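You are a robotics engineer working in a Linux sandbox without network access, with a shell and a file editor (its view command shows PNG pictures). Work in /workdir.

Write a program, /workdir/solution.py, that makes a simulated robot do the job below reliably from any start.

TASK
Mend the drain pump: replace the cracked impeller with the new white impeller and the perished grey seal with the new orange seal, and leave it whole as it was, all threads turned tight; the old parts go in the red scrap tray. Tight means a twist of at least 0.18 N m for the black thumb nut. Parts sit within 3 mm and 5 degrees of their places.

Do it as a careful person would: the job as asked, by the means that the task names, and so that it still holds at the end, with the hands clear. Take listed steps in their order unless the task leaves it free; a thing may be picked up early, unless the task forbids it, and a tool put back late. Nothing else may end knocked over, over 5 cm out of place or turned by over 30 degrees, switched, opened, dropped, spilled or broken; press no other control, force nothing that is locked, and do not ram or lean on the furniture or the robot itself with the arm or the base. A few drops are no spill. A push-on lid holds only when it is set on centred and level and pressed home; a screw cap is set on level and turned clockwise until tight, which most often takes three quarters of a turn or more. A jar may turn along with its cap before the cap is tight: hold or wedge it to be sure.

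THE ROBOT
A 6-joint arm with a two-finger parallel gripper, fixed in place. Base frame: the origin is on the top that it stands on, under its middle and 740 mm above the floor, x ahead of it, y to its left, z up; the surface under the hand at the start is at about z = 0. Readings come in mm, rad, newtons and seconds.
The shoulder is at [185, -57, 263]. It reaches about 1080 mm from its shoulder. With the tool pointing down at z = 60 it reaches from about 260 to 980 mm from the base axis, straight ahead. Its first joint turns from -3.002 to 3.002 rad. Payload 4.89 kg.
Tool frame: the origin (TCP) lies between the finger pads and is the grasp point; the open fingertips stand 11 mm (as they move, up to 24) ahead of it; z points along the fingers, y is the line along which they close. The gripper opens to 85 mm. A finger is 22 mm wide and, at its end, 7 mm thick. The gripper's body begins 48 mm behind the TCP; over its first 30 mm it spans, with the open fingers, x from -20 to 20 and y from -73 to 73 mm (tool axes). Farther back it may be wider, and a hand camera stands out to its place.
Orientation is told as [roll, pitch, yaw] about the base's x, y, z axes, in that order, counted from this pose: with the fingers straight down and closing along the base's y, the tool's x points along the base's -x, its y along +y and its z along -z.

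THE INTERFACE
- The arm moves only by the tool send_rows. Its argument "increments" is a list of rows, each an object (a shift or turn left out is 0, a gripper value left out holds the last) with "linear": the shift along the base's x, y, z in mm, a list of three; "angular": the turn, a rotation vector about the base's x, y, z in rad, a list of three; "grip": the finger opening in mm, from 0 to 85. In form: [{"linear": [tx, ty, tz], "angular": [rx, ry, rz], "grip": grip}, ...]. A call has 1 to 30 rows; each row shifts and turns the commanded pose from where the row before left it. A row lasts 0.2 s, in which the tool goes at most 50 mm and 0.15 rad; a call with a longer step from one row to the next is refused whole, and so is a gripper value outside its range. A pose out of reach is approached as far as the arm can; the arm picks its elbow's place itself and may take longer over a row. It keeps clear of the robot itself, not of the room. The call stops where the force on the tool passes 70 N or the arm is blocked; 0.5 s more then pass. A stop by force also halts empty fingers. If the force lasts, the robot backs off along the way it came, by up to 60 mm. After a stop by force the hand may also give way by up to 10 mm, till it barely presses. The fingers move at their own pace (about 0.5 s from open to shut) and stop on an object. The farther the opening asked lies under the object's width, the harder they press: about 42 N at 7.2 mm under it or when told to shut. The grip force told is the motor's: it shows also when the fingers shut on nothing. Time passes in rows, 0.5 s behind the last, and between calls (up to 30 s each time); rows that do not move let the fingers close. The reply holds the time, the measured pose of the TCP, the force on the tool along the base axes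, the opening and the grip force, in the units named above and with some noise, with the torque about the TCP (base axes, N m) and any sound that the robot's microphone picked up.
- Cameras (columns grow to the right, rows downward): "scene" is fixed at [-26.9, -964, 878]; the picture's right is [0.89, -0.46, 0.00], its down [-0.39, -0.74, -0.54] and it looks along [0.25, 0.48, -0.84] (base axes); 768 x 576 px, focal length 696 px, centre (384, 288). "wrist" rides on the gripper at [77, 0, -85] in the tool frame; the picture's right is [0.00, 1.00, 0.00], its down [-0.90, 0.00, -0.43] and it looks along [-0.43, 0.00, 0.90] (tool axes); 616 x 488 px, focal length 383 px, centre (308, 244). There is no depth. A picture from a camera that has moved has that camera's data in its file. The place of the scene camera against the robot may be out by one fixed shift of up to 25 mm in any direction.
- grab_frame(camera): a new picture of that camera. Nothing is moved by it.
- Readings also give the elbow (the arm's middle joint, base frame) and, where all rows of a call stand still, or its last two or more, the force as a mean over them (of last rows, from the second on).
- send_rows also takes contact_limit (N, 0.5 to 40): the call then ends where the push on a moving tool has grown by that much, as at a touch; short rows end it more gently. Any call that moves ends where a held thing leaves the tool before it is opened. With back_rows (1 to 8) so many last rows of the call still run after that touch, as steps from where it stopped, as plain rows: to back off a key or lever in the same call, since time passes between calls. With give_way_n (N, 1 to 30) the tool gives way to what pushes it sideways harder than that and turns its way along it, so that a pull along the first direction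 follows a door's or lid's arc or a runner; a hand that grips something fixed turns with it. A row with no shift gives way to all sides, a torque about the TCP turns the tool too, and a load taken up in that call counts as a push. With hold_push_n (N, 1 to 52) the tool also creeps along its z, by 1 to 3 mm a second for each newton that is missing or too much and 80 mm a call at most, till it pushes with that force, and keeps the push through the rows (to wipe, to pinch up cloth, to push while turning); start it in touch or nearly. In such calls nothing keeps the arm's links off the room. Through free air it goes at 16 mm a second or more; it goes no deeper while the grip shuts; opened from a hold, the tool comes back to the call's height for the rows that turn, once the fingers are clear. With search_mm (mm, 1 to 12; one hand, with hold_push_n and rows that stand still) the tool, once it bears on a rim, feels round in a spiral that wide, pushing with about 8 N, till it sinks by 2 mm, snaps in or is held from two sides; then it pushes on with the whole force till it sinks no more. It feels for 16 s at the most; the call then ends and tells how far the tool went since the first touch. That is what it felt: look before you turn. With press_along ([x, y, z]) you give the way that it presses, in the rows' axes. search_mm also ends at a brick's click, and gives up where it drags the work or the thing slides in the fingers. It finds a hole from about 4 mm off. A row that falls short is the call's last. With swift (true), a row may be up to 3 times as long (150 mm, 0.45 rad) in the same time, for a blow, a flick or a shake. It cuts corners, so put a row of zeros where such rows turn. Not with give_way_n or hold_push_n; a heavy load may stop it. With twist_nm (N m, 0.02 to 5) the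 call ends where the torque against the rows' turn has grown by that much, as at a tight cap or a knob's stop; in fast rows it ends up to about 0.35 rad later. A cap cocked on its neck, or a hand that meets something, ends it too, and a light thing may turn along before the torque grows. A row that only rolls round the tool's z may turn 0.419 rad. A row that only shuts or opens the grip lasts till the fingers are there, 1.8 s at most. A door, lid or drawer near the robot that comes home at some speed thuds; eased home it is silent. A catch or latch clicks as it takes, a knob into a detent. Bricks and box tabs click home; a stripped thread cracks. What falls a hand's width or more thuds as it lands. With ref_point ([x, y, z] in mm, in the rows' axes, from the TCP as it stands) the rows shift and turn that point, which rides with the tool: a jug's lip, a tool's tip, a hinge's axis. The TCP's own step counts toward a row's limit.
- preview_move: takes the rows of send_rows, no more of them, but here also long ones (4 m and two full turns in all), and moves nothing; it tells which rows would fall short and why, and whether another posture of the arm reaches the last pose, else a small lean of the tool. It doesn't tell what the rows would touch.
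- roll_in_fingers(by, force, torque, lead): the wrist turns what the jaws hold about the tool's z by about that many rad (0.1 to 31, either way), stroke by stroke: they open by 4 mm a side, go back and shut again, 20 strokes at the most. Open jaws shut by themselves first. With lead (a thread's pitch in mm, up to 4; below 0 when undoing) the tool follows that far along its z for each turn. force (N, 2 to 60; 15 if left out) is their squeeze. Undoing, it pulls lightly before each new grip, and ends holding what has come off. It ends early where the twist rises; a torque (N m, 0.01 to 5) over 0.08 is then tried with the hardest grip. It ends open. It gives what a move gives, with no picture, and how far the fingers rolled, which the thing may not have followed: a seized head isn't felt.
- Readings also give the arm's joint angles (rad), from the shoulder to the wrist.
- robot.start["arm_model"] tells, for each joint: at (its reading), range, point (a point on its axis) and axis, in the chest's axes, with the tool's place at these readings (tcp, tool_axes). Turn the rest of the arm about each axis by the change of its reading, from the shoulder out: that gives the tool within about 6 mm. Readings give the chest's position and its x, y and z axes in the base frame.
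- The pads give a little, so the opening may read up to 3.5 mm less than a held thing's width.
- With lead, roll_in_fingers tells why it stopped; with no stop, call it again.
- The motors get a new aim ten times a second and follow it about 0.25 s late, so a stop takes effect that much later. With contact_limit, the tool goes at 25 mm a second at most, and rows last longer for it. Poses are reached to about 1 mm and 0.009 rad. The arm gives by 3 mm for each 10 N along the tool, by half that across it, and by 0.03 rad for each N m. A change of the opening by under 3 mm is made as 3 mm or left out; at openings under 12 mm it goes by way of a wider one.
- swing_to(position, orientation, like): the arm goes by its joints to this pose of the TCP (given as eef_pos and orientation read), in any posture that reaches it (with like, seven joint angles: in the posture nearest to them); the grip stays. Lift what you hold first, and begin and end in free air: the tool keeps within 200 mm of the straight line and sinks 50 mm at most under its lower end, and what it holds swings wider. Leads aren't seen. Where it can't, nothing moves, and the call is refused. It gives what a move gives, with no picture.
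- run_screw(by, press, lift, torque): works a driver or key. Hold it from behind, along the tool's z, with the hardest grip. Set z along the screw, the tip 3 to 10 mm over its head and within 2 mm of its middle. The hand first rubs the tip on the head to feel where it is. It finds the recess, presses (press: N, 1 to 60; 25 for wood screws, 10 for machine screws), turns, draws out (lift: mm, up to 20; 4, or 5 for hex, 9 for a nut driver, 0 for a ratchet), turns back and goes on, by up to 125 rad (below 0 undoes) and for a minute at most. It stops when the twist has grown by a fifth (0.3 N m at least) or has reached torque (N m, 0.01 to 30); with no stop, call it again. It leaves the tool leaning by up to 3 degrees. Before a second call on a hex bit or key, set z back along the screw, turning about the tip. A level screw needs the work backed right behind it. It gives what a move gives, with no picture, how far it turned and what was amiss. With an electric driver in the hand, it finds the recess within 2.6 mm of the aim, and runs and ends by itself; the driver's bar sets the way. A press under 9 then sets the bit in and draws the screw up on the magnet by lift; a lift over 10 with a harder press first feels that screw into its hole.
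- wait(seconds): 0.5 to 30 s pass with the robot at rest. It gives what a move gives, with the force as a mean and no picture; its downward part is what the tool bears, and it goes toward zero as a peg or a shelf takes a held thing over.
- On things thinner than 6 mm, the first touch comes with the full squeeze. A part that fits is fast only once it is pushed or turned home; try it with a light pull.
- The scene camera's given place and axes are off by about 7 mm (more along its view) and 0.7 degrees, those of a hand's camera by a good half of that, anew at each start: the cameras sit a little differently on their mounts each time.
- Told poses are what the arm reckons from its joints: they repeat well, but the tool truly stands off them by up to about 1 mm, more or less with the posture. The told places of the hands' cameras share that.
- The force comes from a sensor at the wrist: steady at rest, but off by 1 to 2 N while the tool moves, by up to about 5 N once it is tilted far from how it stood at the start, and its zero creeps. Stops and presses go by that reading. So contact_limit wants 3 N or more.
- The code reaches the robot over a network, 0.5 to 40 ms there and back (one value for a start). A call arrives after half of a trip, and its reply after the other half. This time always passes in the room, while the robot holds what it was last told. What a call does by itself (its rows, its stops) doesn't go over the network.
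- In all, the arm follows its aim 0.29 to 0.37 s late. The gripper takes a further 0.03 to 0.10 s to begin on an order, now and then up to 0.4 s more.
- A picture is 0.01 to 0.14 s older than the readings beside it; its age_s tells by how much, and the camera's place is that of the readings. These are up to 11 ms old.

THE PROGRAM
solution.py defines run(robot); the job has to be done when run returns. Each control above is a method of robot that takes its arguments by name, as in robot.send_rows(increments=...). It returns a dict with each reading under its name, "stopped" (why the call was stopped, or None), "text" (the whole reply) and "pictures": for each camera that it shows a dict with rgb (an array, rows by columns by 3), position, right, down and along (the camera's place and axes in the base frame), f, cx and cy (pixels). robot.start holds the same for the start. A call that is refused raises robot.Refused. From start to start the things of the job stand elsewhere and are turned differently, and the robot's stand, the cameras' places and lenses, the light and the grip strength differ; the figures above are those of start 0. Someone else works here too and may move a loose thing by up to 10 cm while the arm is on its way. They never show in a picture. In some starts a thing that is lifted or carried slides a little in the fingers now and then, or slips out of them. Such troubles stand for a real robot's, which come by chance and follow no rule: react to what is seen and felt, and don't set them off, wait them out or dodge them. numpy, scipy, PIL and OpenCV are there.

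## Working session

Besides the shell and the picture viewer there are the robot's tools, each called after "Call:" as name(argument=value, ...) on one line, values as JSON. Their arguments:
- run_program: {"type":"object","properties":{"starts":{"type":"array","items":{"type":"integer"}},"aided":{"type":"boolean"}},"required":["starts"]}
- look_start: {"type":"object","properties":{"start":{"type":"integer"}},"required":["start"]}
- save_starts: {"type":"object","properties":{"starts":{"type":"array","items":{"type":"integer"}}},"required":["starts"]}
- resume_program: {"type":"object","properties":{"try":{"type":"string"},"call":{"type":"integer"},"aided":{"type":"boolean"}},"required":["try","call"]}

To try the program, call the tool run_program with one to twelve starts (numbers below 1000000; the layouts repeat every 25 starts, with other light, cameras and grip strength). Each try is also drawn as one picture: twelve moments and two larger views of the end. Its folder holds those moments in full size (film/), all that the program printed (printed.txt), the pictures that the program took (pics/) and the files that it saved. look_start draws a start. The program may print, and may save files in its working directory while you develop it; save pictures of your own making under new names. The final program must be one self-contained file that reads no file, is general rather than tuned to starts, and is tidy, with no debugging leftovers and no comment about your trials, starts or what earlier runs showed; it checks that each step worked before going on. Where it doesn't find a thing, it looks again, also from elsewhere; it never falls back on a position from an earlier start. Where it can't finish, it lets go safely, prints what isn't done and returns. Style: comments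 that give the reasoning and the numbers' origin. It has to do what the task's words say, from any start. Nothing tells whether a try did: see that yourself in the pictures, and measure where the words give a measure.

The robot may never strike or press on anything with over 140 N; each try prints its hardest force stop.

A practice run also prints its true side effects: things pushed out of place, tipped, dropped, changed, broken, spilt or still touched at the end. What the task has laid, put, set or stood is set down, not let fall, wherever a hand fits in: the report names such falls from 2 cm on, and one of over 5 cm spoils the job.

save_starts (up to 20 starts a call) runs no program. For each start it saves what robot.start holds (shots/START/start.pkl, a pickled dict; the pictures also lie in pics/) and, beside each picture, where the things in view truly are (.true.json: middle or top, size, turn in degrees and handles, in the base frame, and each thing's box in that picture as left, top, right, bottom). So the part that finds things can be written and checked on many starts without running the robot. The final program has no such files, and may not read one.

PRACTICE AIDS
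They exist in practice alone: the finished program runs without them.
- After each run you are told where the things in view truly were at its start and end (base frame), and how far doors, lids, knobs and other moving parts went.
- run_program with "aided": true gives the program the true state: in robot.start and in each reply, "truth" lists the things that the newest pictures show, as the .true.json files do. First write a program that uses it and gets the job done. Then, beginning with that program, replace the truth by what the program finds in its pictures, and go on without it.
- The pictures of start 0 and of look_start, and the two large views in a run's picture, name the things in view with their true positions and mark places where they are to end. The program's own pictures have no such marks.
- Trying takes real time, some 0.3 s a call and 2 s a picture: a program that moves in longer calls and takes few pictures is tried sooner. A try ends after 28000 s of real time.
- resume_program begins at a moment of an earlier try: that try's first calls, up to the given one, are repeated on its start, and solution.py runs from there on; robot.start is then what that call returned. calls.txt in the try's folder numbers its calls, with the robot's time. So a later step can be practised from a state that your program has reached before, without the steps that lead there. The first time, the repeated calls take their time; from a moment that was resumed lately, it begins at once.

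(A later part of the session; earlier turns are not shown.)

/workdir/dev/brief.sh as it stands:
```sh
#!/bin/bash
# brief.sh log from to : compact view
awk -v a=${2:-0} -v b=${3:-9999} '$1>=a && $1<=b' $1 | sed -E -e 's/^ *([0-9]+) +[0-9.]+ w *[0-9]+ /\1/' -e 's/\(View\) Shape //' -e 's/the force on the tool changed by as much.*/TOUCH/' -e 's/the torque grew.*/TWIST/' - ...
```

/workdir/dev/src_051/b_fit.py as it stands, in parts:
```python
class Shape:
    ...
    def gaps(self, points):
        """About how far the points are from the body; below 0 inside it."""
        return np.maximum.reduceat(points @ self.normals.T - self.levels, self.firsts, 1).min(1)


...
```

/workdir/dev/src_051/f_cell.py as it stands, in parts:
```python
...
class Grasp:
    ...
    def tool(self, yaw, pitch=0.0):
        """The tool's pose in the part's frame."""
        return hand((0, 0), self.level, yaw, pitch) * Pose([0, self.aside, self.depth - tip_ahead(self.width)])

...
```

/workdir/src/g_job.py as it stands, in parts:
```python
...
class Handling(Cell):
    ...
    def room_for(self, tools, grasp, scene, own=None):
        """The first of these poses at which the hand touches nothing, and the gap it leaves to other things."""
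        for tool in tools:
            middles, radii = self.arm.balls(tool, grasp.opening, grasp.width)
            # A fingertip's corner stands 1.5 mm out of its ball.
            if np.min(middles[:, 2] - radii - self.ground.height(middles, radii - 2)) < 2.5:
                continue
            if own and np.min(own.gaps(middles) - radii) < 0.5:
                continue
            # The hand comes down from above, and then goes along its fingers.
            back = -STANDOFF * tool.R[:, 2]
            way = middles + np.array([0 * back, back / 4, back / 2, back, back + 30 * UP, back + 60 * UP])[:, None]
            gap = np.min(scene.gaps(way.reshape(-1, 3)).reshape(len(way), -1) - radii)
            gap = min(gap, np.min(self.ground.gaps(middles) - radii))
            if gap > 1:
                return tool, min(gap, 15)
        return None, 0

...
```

```bash
cd /workdir && cat > solution.py <<'E'
def run(robot):
    s = robot.start
    print({k: s[k] for k in s if k in ('eef_pos', 'contact_force', 'grip_width', 'stopped', 'heard') or 'stop' in k})
E
W=150 dev/brief.sh runs/052_start101/log.txt 311 335 | grep -E " \. [0-9]+r" | sed -E 's/\] \[[-0-9.,]+\] F/] F/'; awk '$1>=310 && $1<=336 && / \. /{printf "%s:%.1f ", $1, $2-t; t=$2}' runs/052_start101/log.txt
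```

```text
312    . 3r [265.7,-440.7,199.9] F[-0.1,0.4,0.0] Tz0.00 g42.1/0 j-0.16   
313    . 8r [284.9,-195.1,199.0] F[-0.5,0.0,0.2] Tz-0.01 g26.1/0 j0.57   
314    . 12r [284.9,-194.6,83.0] F[-0.8,0.2,0.3] Tz0.01 g26.1/0 j0.57   
316     . 7r [285.4,-195.6,56.0] F[-0.6,0.1,0.6] Tz0.03 g26.1/0 j0.58   
317     . 2r [285.3,-195.6,51.1] F[-0.4,0.0,1.3] Tz0.01 g26.1/0 j0.60   
318     . 3r [284.8,-195.2,48.2] F[-0.5,-0.4,0.6] Tz0.01 g26.1/0 j0.58   
319    . 2r [284.9,-195.2,48.2] F[-0.47,-0.14,0.48] Tz0.00 g14.8/23 j0.58   
320    . 2r [284.9,-195.2,48.2] F[-0.49,-0.18,0.41] Tz-0.01 g14.8/23 j0.58   
322      . 10r [285.4,-195.5,73.1] F[-0.5,0.0,0.4] Tz-0.01 g14.8/23 j0.58   
323   . 4r [285.2,-195.2,200.9] F[0.0,-0.3,0.1] Tz0.00 g14.8/23 j0.58   
324   . 8r [266.2,-440.8,201.0] F[-0.3,0.5,-0.1] Tz0.02 g14.8/23 j-0.30   
325   . 5r [266.3,-440.6,156.5] F[-0.3,0.3,0.3] Tz0.02 g14.8/23 j-0.31   
327   . 1r [266.4,-440.7,153.6] F[-1.1,0.1,1.1] Tz0.01 g14.8/23 j-0.34   
328   . 2r [266.1,-441.2,148.3] F[-0.4,0.6,0.0] Tz0.01 g14.8/23 j-0.35   
329   . 3r [266.1,-441.1,145.0] F[-0.3,0.5,0.7] Tz0.00 g14.8/23 j-0.34   
330   . 17r [266.2,-441.6,128.4] F[-0.5,0.5,1.5] Tz0.01 g14.8/23 j-0.34 in row 16: TOUCH
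331    . 2r [266.2,-441.6,128.4] F[-0.28,0.72,1.4] Tz0.01 g14.8/23 j-0.34   
332   . 1r [266.2,-441.6,128.3] F[-0.29,0.73,0.97] Tz0.00 g24.6/0 j-0.34   
333   . 4r [266.1,-441.3,163.2] F[-0.6,-0.2,0.4] Tz-0.01 g24.6/0 j-0.34   
334   . 2r [266.4,-441.0,166.3] F[-0.8,0.6,0.3] Tz0.01 g24.6/0 j-0.17   
310:521.5 311:0.0 312:1.5 313:2.2 314:5.3 315:0.0 316:2.2 317:1.0 318:1.3 319:1.2 320:1.1 321:0.0 322:2.8 323:1.5 324:2.2 325:2.4 326:0.0 327:1.1 328:1.1 329:1.2 330:3.8 331:1.1 332:1.0 333:2.0 334:1.1 335:0.0 336:1.6 
```

Call:
resume_program(try="047_start101", call=294)

```text
start 101: the program ran to its end; ended at 477 s after 0 calls; force stops 1, the hardest at 70 N; side effects: wp impeller is still touched; picture: runs/057_start101/film.png
truly, at the start (base frame, mm): pump motor middle [267.0, -441.0, 70.0], turned -72.0 degrees; new orange seal middle [396.0, -329.0, 15.0], turned 28.0 degrees; grey pump chamber middle [254.0, -445.0, 110.0], turned -72.0 degrees; new white impeller middle [286.0, -195.0, 21.0], turned 70.0 degrees; black thumb nut middle [250.0, -390.0, 126.0], turned -72.0 degrees; black thumb nut middle [284.0, -492.0, 126.0], turned -72.0 degrees; tray top [298.0, -694.0, 13.0], turned -85.0 degrees; drain pump leaflet middle [593.0, -406.0, 133.0], turned -85.0 degrees
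truly, at the end (base frame, mm): pump motor middle [267.0, -441.0, 70.0], turned -72.0 degrees; new orange seal middle [267.0, -442.0, 81.0], turned -13.0 degrees; grey pump chamber middle [93.0, -602.0, 35.0], turned -91.0 degrees; new white impeller middle [266.0, -441.0, 102.0], turned 18.0 degrees; black thumb nut middle [403.0, -430.0, 18.0], turned 37.0 degrees; black thumb nut middle [137.0, -477.0, 9.0], turned 7.0 degrees; cracked impeller middle [301.0, -732.0, 25.0], turned -90.0 degrees; perished grey seal middle [295.0, -667.0, 19.0], turned -60.0 degrees; tray top [298.0, -694.0, 13.0], turned -85.0 degrees; pump repair board middle [329.0, -481.0, 5.0], turned -85.0 degrees; red scrap tray middle [298.0, -694.0, 23.0], turned -85.0 degrees; drain pump leaflet middle [593.0, -406.0, 133.0], turned -85.0 degrees
{'stopped': "stopped in row 16: the force on the tool changed by as much as was asked; the commanded pose now lies on the row's line, as far along as the tool got", 'eef_pos': [265.8, -440.9, 127.9], 'contact_force': [-0.2, 0.1, 1.1], 'grip_width': 14.8, 'stops so far': '1, the hardest at 70 N', 'stopped in row 16': "the force on the tool changed by as much as was asked; the commanded pose now lies on the row's line, as far along as the tool got"}
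```

Call:
resume_program(try="047_start101", call=283)

```text
start 101: the program ran to its end; ended at 460 s after 0 calls; force stops 1, the hardest at 70 N; side effects: wp impeller is still touched; picture: runs/058_start101/film.png
truly, at the start (base frame, mm): pump motor middle [267.0, -441.0, 70.0], turned -72.0 degrees; new orange seal middle [396.0, -329.0, 15.0], turned 28.0 degrees; grey pump chamber middle [254.0, -445.0, 110.0], turned -72.0 degrees; new white impeller middle [286.0, -195.0, 21.0], turned 70.0 degrees; black thumb nut middle [250.0, -390.0, 126.0], turned -72.0 degrees; black thumb nut middle [284.0, -492.0, 126.0], turned -72.0 degrees; tray top [298.0, -694.0, 13.0], turned -85.0 degrees; drain pump leaflet middle [593.0, -406.0, 133.0], turned -85.0 degrees
truly, at the end (base frame, mm): pump motor middle [267.0, -441.0, 70.0], turned -72.0 degrees; new orange seal middle [267.0, -442.0, 81.0], turned -13.0 degrees; grey pump chamber middle [93.0, -602.0, 35.0], turned -91.0 degrees; new white impeller middle [286.0, -195.0, 21.0], turned 70.0 degrees; black thumb nut middle [403.0, -430.0, 18.0], turned 37.0 degrees; black thumb nut middle [137.0, -477.0, 9.0], turned 7.0 degrees; cracked impeller middle [301.0, -732.0, 25.0], turned -90.0 degrees; perished grey seal middle [295.0, -667.0, 19.0], turned -60.0 degrees; tray top [298.0, -694.0, 13.0], turned -85.0 degrees; pump repair board middle [329.0, -481.0, 5.0], turned -85.0 degrees; drain pump leaflet middle [593.0, -406.0, 133.0], turned -85.0 degrees
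{'stopped': 'stopped in row 2: the force on the tool passed its limit at 70 N (the readings are from after the stop); the commanded pose is now the measured one', 'eef_pos': [285.3, -195.0, 47.8], 'contact_force': [-0.9, 0.2, 0.5], 'grip_width': 14.8, 'stops so far': '1, the hardest at 70 N', 'stopped in row 2': 'the force on the tool passed its limit at 70 N (the readings are from after the stop); the commanded pose is now the measured one'}
```

```bash
cd /workdir && cat src/d_search.py
```

```text
def tints(rgb):
    """Red over green and green over blue, as shares of the whole light, and the brightness."""
    r, g, b = np.moveaxis(rgb, -1, 0)
    whole = r + g + b + 1
    return (r - g) / whole, (g - b) / whole, whole / 3


def white_balance(rgb):
    """Gains that undo a camera's colour cast, by the table's green."""
    pixels = cv2.GaussianBlur(rgb.astype(np.float32), (0, 0), 1.5).reshape(-1, 3)
    green = pixels[is_green(*tints(pixels))]
    if len(green) < 2000:
        return np.ones(3, np.float32)
    mean = np.median(green, 0)
    return (TABLE_GREEN * mean.sum() / mean).astype(np.float32)


TABLE_GREEN = np.array([0.301, 0.379, 0.320])  # its shares of red, green and blue in white light


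# Colours only point out where to try a shape, so their bounds are wide enough for any cast.
def is_wood(rg, gb, light):
    yellow = np.interp(light, (190, 235), (0.068, 0.035))  # glare washes it out
    return (rg > -0.003) & (rg < 0.11) & (gb > yellow / 2) & (gb < 0.15) & (rg + gb > yellow) & (light > 70)


def is_green(rg, gb, light):
    return (rg < -0.035) & (gb > 0.005) & (light > 30)


def is_blue(rg, gb, light):
    return (rg + gb < -0.08) & (gb < -0.03) & (light > 25)


def is_red(rg, gb, light):
    return (rg > 0.13) & (gb < 0.05) & (light > 35)


def is_orange(rg, gb, light):
    return (rg > 0.13) & (gb > 0.03) & (light > 35)


def is_pale(rg, gb, light):
    return (rg > -0.03) & (rg < 0.05) & (np.abs(gb) < 0.035) & (light > 95)


def is_grey(rg, gb, light):
    return (np.abs(rg + 0.01) < 0.03) & (gb > -0.06) & (gb < 0.025) & (light > 70)


def is_stained(rg, gb, light):
    return (rg > 0) & (rg < 0.12) & (gb > 0.02) & (light > 50) & (light < 170)


def is_dark(rg, gb, light):
    return (np.abs(rg) < 0.07) & (np.abs(gb) < 0.07) & (light < 105)


def is_dull(rg, gb, light):
    return is_dark(rg, gb, 0.7 * light)


class Kind:
    """A kind of thing, as the search knows it.

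    Its colour covers a patch of about this size at this level over its origin. It looks the same
    after a turn by period (0 for a round thing); core is the part of its shape that is round.
    """

    def __init__(self, shape, colour, size, level, top, period=0.0, core=None):
        self.shape, self.colour, self.core = shape, colour, core or shape
        self.size, self.level, self.top, self.period = size, level, top, period
        self.radius = size[0] / 2

    def turns(self):
        """The turns to try from the patch's own; a step moves the rim by some 5 mm."""
        step = 5 / self.radius
        if self.period < PI:
            return np.arange(0, self.period + 1e-9, step)
        return np.concatenate([half + step * np.arange(-3, 4) for half in np.arange(0, self.period - 1, PI)])

    def middle(self, pose):
        return pose.ahead(self.top / 2).p

    def turned_in(self, view, pose):
        """From its core's pose, the thing's pose and share of edges met, at up to 45 degrees about its axis.

        The core's edges fit at any turn, so each turn is tried with the other edges alone.
        """
        if not self.period:
            return pose, agreement(view, self.shape, pose)
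        most, marks = min(self.period / 2, PI / 4), self.shape.beyond(self.core)
        poses = (pose * upright((0, 0), 0, angle) for angle in np.arange(-most, most, 0.5 / self.radius))
        pose = max(poses, key=lambda p: slide(view, marks, p, 0)[0])
        return fit([view], self.shape, pose, (0.3, 0.3, 0, 0, 0, 0.02), reaches=(2, 2, 1.5))


class Chart:
    """A square grid on the table, seen from above."""

    def __init__(self, middle, reach, cell):
        steps = np.arange(-reach, reach + cell, cell)
        self.xy = np.stack(np.meshgrid(middle[0] + steps, middle[1] + steps, indexing='ij'), -1)
        self.cell = cell

    def paint(self, views, colour, z):
        """Which cells, at this height, show this colour in any of the views."""
        cells = np.dstack([self.xy, np.full(self.xy.shape[:2], z)])
        return np.max([sample(view.mask(colour), view.project(cells)) for view in views], 0)

    def patches(self, layer, size):
        """How much better the layer fills a rectangle than the band round it, and at which turn."""
        band = 4 + 0.12 * size[0]
        half = math.ceil((math.hypot(*size) / 2 + band) / self.cell)
        x, y = np.mgrid[-half:half + 1, -half:half + 1] * self.cell
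        angles = np.arange(18) * PI / 18 if size[0] != size[1] else np.zeros(1)
        scores = []
        for c, s in zip(np.cos(angles), np.sin(angles)):
            beyond = np.maximum(np.abs(c * x + s * y) - size[0] / 2, np.abs(c * y - s * x) - size[1] / 2)
            inner, outer = beyond <= 0, (beyond > 0) & (beyond <= band)
            scores.append(cv2.filter2D(layer, -1, (inner / inner.sum() - outer / outer.sum()).astype(np.float32)))
        return np.max(scores, 0), angles[np.argmax(scores, 0)]

    def blur(self, layer, mm):
        return cv2.GaussianBlur(layer.astype(np.float32), (0, 0), mm / self.cell)

    def opened(self, mask, mm):
        """The mask without what is narrower than this."""
        size = round(mm / self.cell) | 1
        brush = cv2.getStructuringElement(cv2.MORPH_ELLIPSE, (size, size))
        return cv2.morphologyEx(mask.astype(np.uint8), cv2.MORPH_OPEN, brush) > 0

    def depth(self, mask):
        """How far each cell lies inside the mask, in mm; below 0 outside it."""
        inner, outer = (cv2.distanceTransform(m.astype(np.uint8), cv2.DIST_L2, 5) for m in (mask, ~mask))
        return np.clip(inner - outer, -1e4, 1e4) * self.cell

    def hull(self, xy):
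        """The mask of all that lies between these points."""
        mask = np.zeros(self.xy.shape[:2], np.uint8)
        if len(xy):
            cv2.fillConvexPoly(mask, cv2.convexHull(self.index(xy)[:, ::-1].astype(np.int32)), 1)
        return mask > 0

    def index(self, xy):
        index = np.round((np.asarray(xy)[..., :2] - self.xy[0, 0]) / self.cell).astype(int)
        return np.clip(index, 0, len(self.xy) - 1)

    def at(self, layer, xy):
        index = self.index(xy)
        return layer[index[..., 0], index[..., 1]]

    def away(self, xy):
        return np.linalg.norm(self.xy - np.asarray(xy)[:2], axis=-1)

    def peaks(self, layer, least, apart, count):
        layer, found = layer.copy(), []
        while len(found) < count and layer.max() > least:
            found.append(self.xy.reshape(-1, 2)[layer.argmax()])
            layer[self.away(found[-1]) < apart] = least
        return found


def board_guesses(view, hub):
    """Where, in the arm's reach, a view from afar shows the most wood with blue on it."""
    chart = Chart(hub, 1000, 8)
    wood = chart.paint([view], is_wood, BOARD)
    blue = chart.paint([view], is_blue, BOARD) * (chart.blur(wood, 50) > 0.2)
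    reach = (chart.away(hub) > 380) & (chart.away(hub) < 760)
    return chart.peaks(chart.blur(wood + 4 * blue, 120) * reach, 0.1, 350, 2)


class Ground:
    """What pictures from above tell of the work top round a place on the board.

    Each layer tells how far a cell lies inside: the board, bare wood or table, the room that board
    and table make up together, and the space that is free of anything tall.
    """

    def __init__(self, views, middle, hub):
        chart = self.chart = Chart(middle, 600, 4)
        wood, green, red = (chart.paint(views, colour, BOARD) > 0.5 for colour in (is_wood, is_green, is_red))
        # The pump and the mat may cut the board's wood in pieces. Other wood lies far off, and what
        # passes for wood on the leaflet is narrow.
        _, pieces = cv2.connectedComponents(chart.opened(wood, 24).astype(np.uint8))
        board = chart.hull(chart.xy[np.isin(pieces, pieces[chart.opened(wood, 72) & (chart.away(middle) < 280)])])
        self.board = chart.depth(board)
        self.bare = np.maximum(chart.depth(~chart.opened(~wood, 8) & board),
                               chart.depth(~chart.opened(~green, 8) & ~board))
        _, pieces = cv2.connectedComponents((~chart.opened(~(board | green | red), 44)).astype(np.uint8))
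        room = pieces == max(1, chart.at(pieces, middle))
        self.room = chart.depth(room)
        # Whatever else is near the board counts as tall, like the leaflet; only the robot's foot doesn't.
        self.free = chart.depth(room | (self.board < -240) | (chart.away(hub) < 260))
        self.inward = np.dstack(np.gradient(chart.blur(self.board, 20), chart.cell))

    def height(self, xy, margin=2.0):
        """The ground's height, with the board taken as larger by the margin."""
        return BOARD * (self.chart.at(self.board, xy) > -margin)

    def gaps(self, points):
        """How far the points are beside, over or in front of the leaflet."""
        # It leans away from the board by half its height; the chart has its foot up to two cells too near.
        feet = points[:, :2] + 0.5 * points[:, 2:] * self.chart.at(self.inward, points)
        in_front = 0.9 * (self.chart.at(self.free, feet) + 8)
        return np.max([self.chart.at(self.free, points), points[:, 2] - LEAFLET, in_front], 0)


def sightings(views, kind, chart, allowed, height):
    """Upright poses at which a thing's colour stands out, with how well its shape fits, the best first.

    height tells for a place how high the thing's origin would lie there.
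    """
    paint = chart.paint(views, kind.colour, height(chart.xy.mean((0, 1))) + kind.level)
    scores, angles = chart.patches(paint, kind.size)
    found = []
    for xy in chart.peaks(scores * allowed, max(0.06, 0.2 * (scores * allowed).max()), kind.radius, 6):
        guess = upright(xy, height(xy), chart.at(angles, xy))
        view = max(views, key=lambda v: len(v.outline(kind.shape, guess)[0]))
        _, pose = slide(view, kind.shape, guess, 10 + 0.15 * kind.radius, kind.turns())
        pose, share = fit([view], kind.shape, pose)
        found.append((share, pose))
    return sorted(found, key=lambda f: -f[0])


BOX = np.array([80.0, 80.0, 28.0])  # within this, a thing's picture shifts but hardly changes
# Axes that point every way, some 22 degrees apart.
ATTITUDES = [turn(heading * UP) @ turn([0, tilt, 0]) for tilt in np.arange(9) * PI / 8
             for heading in np.linspace(0, 2 * PI, max(1, round(16 * math.sin(tilt))), endpoint=False)]


class Hunt:
    """The search of several close views for a part that may lie any way up.

    possible tells of a pose whether the part can lie so.
    """

    def __init__(self, views, kind, possible):
        self.views, self.kind, self.possible = views, kind, possible
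        self.radius = kind.core.corners[:, 0].max()
        self.step = 0.12 * self.radius  # in mm, and about as many pixels
        self.edges = [self.edge_maps(view) for view in views]
        self.pose, self.merit = None, 0.0

    def edge_maps(self, view):
        """For twelve directions, one map under another: how near an edge of the part's colour runs that way."""
        coloured = cv2.dilate(view.mask(self.kind.colour), np.ones((7, 7), np.uint8))
        brush = cv2.getStructuringElement(cv2.MORPH_ELLIPSE, (round(1.8 * self.step) | 1,) * 2)
        maps = (np.maximum(0, view.edge_field(0.1) @ way[:2]) ** 2 * coloured for way in compass(12).astype(np.float32))
        return np.vstack([cv2.GaussianBlur(cv2.dilate(m, brush), (0, 0), 0.45 * self.step) for m in maps])

    def scores(self, shape, pose, spots):
        """For each view, how well its maps bear out the shape when it is slid by each of the spots."""
        for view, edges, slid in zip(self.views, self.edges, spots):
            _, pixels, normals = view.outline(shape, pose, blocked=False)
            ways = np.round(np.arctan2(normals[:, 1], normals[:, 0]) * 12 / PI) % 12
            pixels = (pixels + np.outer(ways, [0, len(view.rgb)]))[::len(pixels) // 60 + 1]
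            yield sample(edges, pixels + slid[:, None]).mean(1) if len(pixels) >= 12 else np.zeros(len(slid))

    def guesses(self, middle):
        """Slides the part's round core through a box in all attitudes. Gives the best few at two places."""
        sides = (np.arange(-side / 2, side / 2 + self.step, self.step) for side in BOX)
        shifts = np.stack(np.meshgrid(*sides), -1).reshape(-1, 3)
        # Shifts that fall on the same spot of a picture are scored once.
        slid = (np.round((view.project(middle + shifts) - view.project(middle)) / self.step) for view in self.views)
        spots, indices = zip(*(np.unique(steps * self.step, axis=0, return_inverse=True) for steps in slid))

        def score(pose):
            return sum(seen[index.ravel()] for seen, index in zip(self.scores(self.kind.core, pose, spots), indices))

        poses = [Pose(middle, axes).ahead(-self.kind.top / 2) for axes in ATTITUDES]
        scores = np.array([score(pose) for pose in poses]) / len(self.views)
        for _ in range(2):
            if scores.max() < 0.38:
                return
            near = np.linalg.norm((shifts - shifts[scores.max(0).argmax()])[:, :2], axis=1) < 1.5 * self.radius
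            for k in np.argsort(-scores[:, near].max(1))[:5]:
                yield Pose(poses[k].p + shifts[near][scores[k, near].argmax()], poses[k].R)
            scores[:, near] = 0

    def pursue(self, guess):
        """Fits the core to a guess, and turns it about its axis till the rest of the shape fits best."""
        # A guess may be tilted by 0.25 rad, which puts a large part's rim far off.
        reaches = np.geomspace(2 + 0.3 * self.radius, 2, 7)
        pose, _ = fit(self.views, self.kind.core, guess, (3, 3, 3, 0.2, 0.2, 0.2), reaches=reaches)
        angles = np.arange(0, self.kind.period + 1e-9, 4 / self.kind.radius)
        poses = (pose * upright((0, 0), 0, angle) for angle in angles)
        pose = max(poses, key=lambda p: sum(self.scores(self.kind.shape, p, np.zeros((len(self.views), 1, 2))))[0])
        self.weigh(pose)
        if self.kind.period > PI:  # the chamber's ears fit either way round
            self.weigh(pose * upright((0, 0), 0, PI))

    def weigh(self, guess):
        pose, _ = fit(self.views, self.kind.shape, guess, (2, 2, 2, 0.1, 0.1, 0.1))
        merit = evidence(self.views, self.kind.shape, pose)
        if merit > self.merit and self.possible(pose):
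            self.pose, self.merit = pose, merit

    def through(self, middles):
        """Searches the boxes round these points in turn. Gives the part's pose, or None.

        The evidence for a part comes to 0.55 and more; clutter gives 0.35 at the most.
        """
        for middle in middles:
            for guess in self.guesses(middle):
                self.pursue(guess)
            if self.merit > 0.5:
                break
        if self.pose is None:
            return None
        # A fit may have caught the wrong ones of like edges, so it is begun anew from all round.
        for guess in self.guesses(self.kind.middle(self.pose)):
            self.pursue(guess)
        self.weigh(self.pose.ahead(self.kind.top) * Pose([0, 0, 0], FLIP))
        for nudge in np.diag([3, 3, 4, 0.15, 0.15, 0.15]):
            self.weigh(self.pose.moved(nudge))
            self.weigh(self.pose.moved(-nudge))
        return self.pose if self.merit > 0.42 else None
```

```bash
cd /workdir && cat src/b_fit.py
```

```text
class Shape:
    """A thing's visible edges, and the convex solids that make up its body."""

    def __init__(self):
        self.points = self.tangents = self.corners = self.normals = np.zeros((0, 3))
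        self.levels, self.firsts = np.zeros(0), np.zeros(0, int)  # the solids' faces, and where each solid's begin
        self.rods = []

    def edge(self, points, tangents):
        self.points = np.vstack([self.points, points])
        self.tangents = np.vstack([self.tangents, np.broadcast_to(tangents, points.shape)])
        return self

    def line(self, a, b):
        a, b = np.array(a, float), np.array(b, float)
        n = max(2, int(np.linalg.norm(b - a) / 3))
        return self.edge(a + np.outer(np.linspace(0, 1, n + 2)[1:-1], b - a), unit(b - a))

    def circle(self, radius, z, at=ORIGIN):
        out = compass(max(16, int(3 * radius)))
        return self.edge(at(radius * out + z * UP), np.cross(UP, out) @ at.R.T)

    def body(self, corners, normals, levels, firsts, at):
        self.firsts = np.r_[self.firsts, firsts + len(self.levels)]
        self.corners = np.vstack([self.corners, at(corners)])
        self.normals = np.vstack([self.normals, normals @ at.R.T])
        self.levels = np.r_[self.levels, levels + normals @ at.R.T @ at.p]
        return self

    def solid(self, outline, z0, z1, at=ORIGIN):
        flat = np.array([[c[0], c[1], 0.0] for c in outline])
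        sides = unit(np.cross(np.roll(flat, -1, 0) - flat, UP))
        sides *= np.sign(sides[0] @ (flat[0] - flat.mean(0)))
        return self.body(np.vstack([flat + z0 * UP, flat + z1 * UP]), np.vstack([sides, UP, -UP]),
                         np.r_[np.sum(sides * flat, 1), z1, -z0], 0, at)

    def block(self, outline, z0, z1):
        for z in (z0, z1):
            for a, b in zip(outline, outline[1:] + outline[:1]):
                self.line([*a, z], [*b, z])
        return self.solid(outline, z0, z1)

    def rod(self, radius, z0, z1, at=ORIGIN, rims=None):
        for z in (z0, z1) if rims is None else rims:
            self.circle(radius, z, at)
        self.rods = self.rods + [(radius, z0, z1, at)]
        return self.solid(radius * compass(24), z0, z1, at)

    def tube(self, inner, outer, z0, z1):
        self.rods = self.rods + [(outer, z0, z1, ORIGIN)]
        out = compass(24)
        for a, b in zip(out, np.roll(out, 1, 0)):
            self.solid([(inner + 0.3) * a, outer * a, outer * b, (inner + 0.3) * b], z0, z1)
        return self.circle(inner, z0).circle(inner, z1).circle(outer, z0).circle(outer, z1)

    def plus(self, other, at=ORIGIN):
        """A new shape: this one with another fixed to it."""
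        both = copy.copy(self).edge(at(other.points), other.tangents @ at.R.T)
        both.rods = self.rods + [(r, z0, z1, at * own) for r, z0, z1, own in other.rods]
        return both.body(other.corners, other.normals, other.levels, other.firsts, at)

    def beyond(self, core):
        """A new shape with only the edges that were added to this core, at thrice as many points."""
        rest, first = copy.copy(self), len(core.points)
        rest.points = np.vstack([self.points[first:] + along * self.tangents[first:] for along in (-1, 0, 1)])
        rest.tangents, rest.rods = np.tile(self.tangents[first:], (3, 1)), self.rods[len(core.rods):]
        return rest

    def edges_from(self, eye):
        """All edges, with the rods' outlines as an eye at this place sees them."""
        seen = Shape().edge(self.points, self.tangents)
        for radius, z0, z1, at in self.rods:
            x, y, _ = at.inverse()(eye)
            if math.hypot(x, y) > 2 * radius and z1 - z0 > 6:
                for side in (-1, 1):
                    angle = math.atan2(y, x) + side * math.acos(radius / math.hypot(x, y))
                    foot = radius * np.array([math.cos(angle), math.sin(angle), 0])
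                    seen.line(at(foot + z0 * UP), at(foot + z1 * UP))
        return seen.points, seen.tangents

    def hides(self, points, eye):
        """Which points have one of the solids between them and the eye."""
        # Shrunk by 0.15 mm, so that a solid doesn't hide its own front edges.
        gap = self.levels - 0.15 - points @ self.normals.T
        rate = (eye - points) @ self.normals.T
        t = gap / np.where(np.abs(rate) < 1e-9, 1e-9, rate)
        enter = np.maximum.reduceat(np.where(rate < 0, t, 0), self.firsts, 1)
        leave = np.minimum.reduceat(np.where(rate >= 0, t, 1), self.firsts, 1)
        return np.any(enter < leave, 1)

    def gaps(self, points):
        """About how far the points are from the body; below 0 inside it."""
        return np.maximum.reduceat(points @ self.normals.T - self.levels, self.firsts, 1).min(1)


def compass(n):
    angles = np.arange(n) * 2 * PI / n
    return np.stack([np.cos(angles), np.sin(angles), 0 * angles], 1)


def rectangle(x0, x1, y0, y1):
    return [(x0, y0), (x1, y0), (x1, y1), (x0, y1)]


def tip_ahead(opening):
    """How far the fingertips stand ahead of the TCP: they swing on links 57.5 mm long."""
    return math.sqrt(57.5 ** 2 - (37 - (85.4 - opening) / 2) ** 2) - 33


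def fingers(opening):
    """The gripper in the tool's frame, 2 mm too large so that its edges aren't matched."""
    shape, tip = Shape(), tip_ahead(opening)
    for side in (-1, 1):
        pad = side * (opening / 2 - 2)
        shape.solid(rectangle(-13, 13, pad, pad + side * 12), tip - 40, tip + 2)
        shape.solid(rectangle(-15, 15, pad, pad + side * 21), tip - 50, tip - 16)
        shape.solid(rectangle(-21, 21, pad, side * 75), tip - 80, tip - 36)
    return shape.solid(rectangle(-22, 22, -75, 75), -110, -46)


class View:
    """One picture, with the camera's place corrected by what calibration has found."""

    def __init__(self, picture, tool=None, opening=85.0, fault=None, gains=1.0):
        self.rgb = picture['rgb'].astype(np.float32)
        axes = np.array([picture['right'], picture['down'], picture['along']]).T
        self.told = Pose(picture['position'], Rotation.from_matrix(axes).as_matrix())
        self.f, self.centre = picture['f'], np.array([picture['cx'], picture['cy']]) - 0.5
        self.tool, self.gains = tool, gains
        self.fault = np.zeros(6) if fault is None else fault
        self.blockers = Shape() if tool is None else Shape().plus(fingers(opening), tool)
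        # The power lifts the dark parts, so that black on grey still makes an edge.
        self.tone = cv2.GaussianBlur((self.rgb / 255) ** 0.7, (0, 0), 0.6)
        self.grain = {}

    def from_tool(self):
        """The same picture, with the tool's frame for its world."""
        view, back = copy.copy(self), self.tool.inverse()
        view.told, view.blockers = back * self.told, Shape().plus(self.blockers, back)
        return view

    def behind(self, shape, pose=ORIGIN):
        """The same picture, knowing that this shape hides what lies behind it."""
        view = copy.copy(self)
        view.blockers = self.blockers.plus(shape, pose)
        return view

    def camera(self, fault=None):
        fault = self.fault if fault is None else fault
        return self.told * Pose(fault[:3], turn(fault[3:6]))

    def project(self, points, fault=None):
        local = self.camera(fault).inverse()(points)
        return self.centre + self.f * local[..., :2] / np.maximum(local[..., 2:], 1.0)

    def mask(self, colour):
        return colour(*tints(cv2.GaussianBlur(self.rgb * self.gains, (0, 0), 0.8))).astype(np.float32)

    def inside(self, pixels, margin=3):
        size = np.array(self.rgb.shape[1::-1])
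        return np.all((pixels > margin) & (pixels < size - 1 - margin), -1)

    def outline(self, shape, pose, blocked=True):
        """The shape's edges in view: points in its own frame, pixels and normals there."""
        eye = self.camera().p
        points, tangents = shape.edges_from(pose.inverse()(eye))
        pixels = self.project(pose(points))
        ahead = self.project(pose(points + 0.5 * tangents)) - pixels
        length = np.linalg.norm(ahead, axis=1)
        keep = self.inside(pixels) & (length > 0.25 * length.max()) & ~shape.hides(points, pose.inverse()(eye))
        if blocked:
            keep[keep] = ~self.blockers.hides(pose(points[keep]), eye)
        return points[keep], pixels[keep], unit(ahead[keep])[:, ::-1] * [1, -1]

    def nearest_edges(self, pixels, normals, reach):
        """Along each normal, the offset in pixels and the strength of the likeliest edge."""
        steps = np.arange(-reach - 1, reach + 1.1, 0.5)
        profile = 0
        for aside in (-1.2, 0, 1.2):
            spots = (pixels + aside * normals[:, ::-1] * [1, -1])[:, None] + normals[:, None] * steps[:, None]
            profile = profile + sample(self.tone, spots) / 3
        slope = np.linalg.norm(profile[:, 2:] - profile[:, :-2], axis=2)
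        left, middle, right = slope[:, :-2], slope[:, 1:-1], slope[:, 2:]
        merit = np.where((middle >= left) & (middle > right), np.sqrt(middle), 0) * np.exp(-(steps[2:-2] / reach) ** 2)
        pick = np.arange(len(pixels)), merit.argmax(1)
        bend = np.minimum(left[pick] - 2 * middle[pick] + right[pick], -1e-6)
        offsets = steps[2:-2][pick[1]] + np.clip(0.25 * (left[pick] - right[pick]) / bend, -0.25, 0.25)
        return offsets, np.where(merit[pick] > 0, middle[pick], 0)

    def edge_field(self, blur):
        """Edge strength by direction (as the doubled angle), spread over some pixels."""
        if blur not in self.grain:
            gx, gy = (cv2.Sobel(self.tone, cv2.CV_32F, *d) / 8 for d in ((1, 0), (0, 1)))
            field = np.dstack([(gx * gx - gy * gy).sum(2), (2 * gx * gy).sum(2)])
            field /= np.linalg.norm(field, axis=2, keepdims=True) + CLEAR_EDGE ** 2
            self.grain[blur] = cv2.GaussianBlur(field, (0, 0), blur)
        return self.grain[blur]


CLEAR_EDGE = 0.025  # step in tone per pixel; the cameras' grain stays under half of it


def sample(image, pixels):
    pixels = pixels.astype(np.float32)
    return cv2.remap(image, pixels[..., 0], pixels[..., 1], cv2.INTER_LINEAR)


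def slide(view, shape, pose, span, turns=(0.0,)):
    """The best match when the shape is slid over its plane by up to span and turned."""
    scale = view.f / np.linalg.norm(view.camera().p - pose.p)
    step = max(1.5 / scale, span / 14)
    field = view.edge_field(round(max(1.0, 0.6 * step * scale), 1))
    shifts = np.arange(-math.ceil(span / step), math.ceil(span / step) + 1) * step
    shifts = np.array([[x, y, 0] for x in shifts for y in shifts])
    best = (-1.0, pose)
    for angle in turns:
        turned = pose.moved([0, 0, 0, 0, 0, angle])
        points, _, normals = view.outline(shape, turned)
        if len(points) < 12:
            continue
        every = max(1, len(points) // 200)
        points, (nx, ny) = points[::every], normals[::every].T
        seen = sample(field, view.project(turned(points) + shifts[:, None]))
        scores = (seen[..., 0] * (nx * nx - ny * ny) + seen[..., 1] * 2 * nx * ny).mean(1)
        if scores.max() > best[0]:
            best = (scores.max(), Pose(turned.p + shifts[scores.argmax()], turned.R))
    return best


def solve(matches, pose, freedom, fault, trust):
    """Robust least squares of edge offsets over the pose and the camera's fault.

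    freedom and trust hold how far each of their numbers may be expected to go; 0 fixes it.
    """
    spread = np.r_[freedom, trust]
    free = np.flatnonzero(spread)

    def offsets(x):
        moved = pose.moved(x[:6])
        return np.concatenate([np.sum((view.project(moved(points), fault + x[6:]) - pixels) * normals, 1)
                               for view, points, pixels, normals, _ in matches])

    strength = np.concatenate([m[4] for m in matches])
    x = np.zeros(len(spread))
    first = offsets(x)
    slopes = np.stack([(offsets(1e-3 * spread[i] * np.eye(len(x))[i]) - first) / 1e-3 for i in free], 1)
    known = (np.r_[np.zeros(6), fault] / np.where(spread > 0, spread, 1))[free]
    step = np.zeros(len(free))
    for _ in range(8):
        left = first + slopes @ step
        width = max(0.35, 1.5 * np.median(np.abs(left[strength > 0.3])) if strength.max() > 0.3 else 1)
        weights = strength / (1 + (left / width) ** 2) / width ** 2
        step = -np.linalg.solve(slopes.T * weights @ slopes + np.eye(len(free)), slopes.T * weights @ first + known)
    x[free] = step * spread[free]
    return pose.moved(x[:6]), fault + x[6:]


def match(view, shape, pose, reach):
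    points, pixels, normals = view.outline(shape, pose)
    if len(points) == 0:
        return view, points, pixels, normals, np.zeros(0)
    offsets, strength = view.nearest_edges(pixels, normals, reach)
    return view, points, pixels + normals * offsets[:, None], normals, strength ** 2 / (strength ** 2 + CLEAR_EDGE ** 2)


ON_TOP = (5, 5, 0, 0, 0, 0.1)  # a thing on a level top can only slide and turn
NO_FAULT = np.zeros(6)


def fit(views, shape, pose, freedom=ON_TOP, trust=NO_FAULT, reaches=(4, 3, 2, 2, 1.5)):
    """Draws the shape onto the pictures' edges. Gives the pose and the share of edges met."""
    fault = views[0].fault
    for reach in reaches:
        matches = [match(view, shape, pose, reach) for view in views]
        if sum(len(m[1]) for m in matches) < 12:
            return pose, 0.0
        pose, fault = solve(matches, pose, freedom, fault, trust)
        for view in views:
            view.fault = fault
    return pose, float(np.mean([agreement(view, shape, pose) for view in views]))


def edges_met(view, shape, pose):
    """Which of the shape's edge points the picture shows within a pixel."""
    points, pixels, normals = view.outline(shape, pose)
    if len(points) < 12:
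        return np.zeros(1, bool)
    offsets, strength = view.nearest_edges(pixels, normals, 2)
    return (np.abs(offsets) < 1) & (strength > 0.7 * CLEAR_EDGE)


def agreement(view, shape, pose):
    return float(edges_met(view, shape, pose).mean())


def evidence(views, shape, pose):
    """The edges met beyond the half that chance may give, so that a hidden shape proves nothing."""
    return sum(np.sum(edges_met(view, shape, pose) - 0.5) for view in views) / len(shape.points)
```

```bash
cd /workdir && python3 - <<'E'
s=open('src/g_job.py').read()
old="""            gap = min(gap, np.min(self.ground.gaps(middles) - radii))
"""
new="""            # The leaflet's slope is only roughly known, so a leaning wrist keeps farther from it.
            gap = min(gap, np.min(self.ground.gaps(middles) - radii) / (1 + 2 * tool.lean))
"""
assert old in s
open('src/g_job.py','w').write(s.replace(old,new))
E
awk 'length>120' src/*.py; dev/build.sh final && cp solution.py dev/final_059.py && cp -r src dev/src_059; grep -n -E "open\(|pickle|truth|imwrite|\.save\(" solution.py
```

```text
1879 solution.py
```

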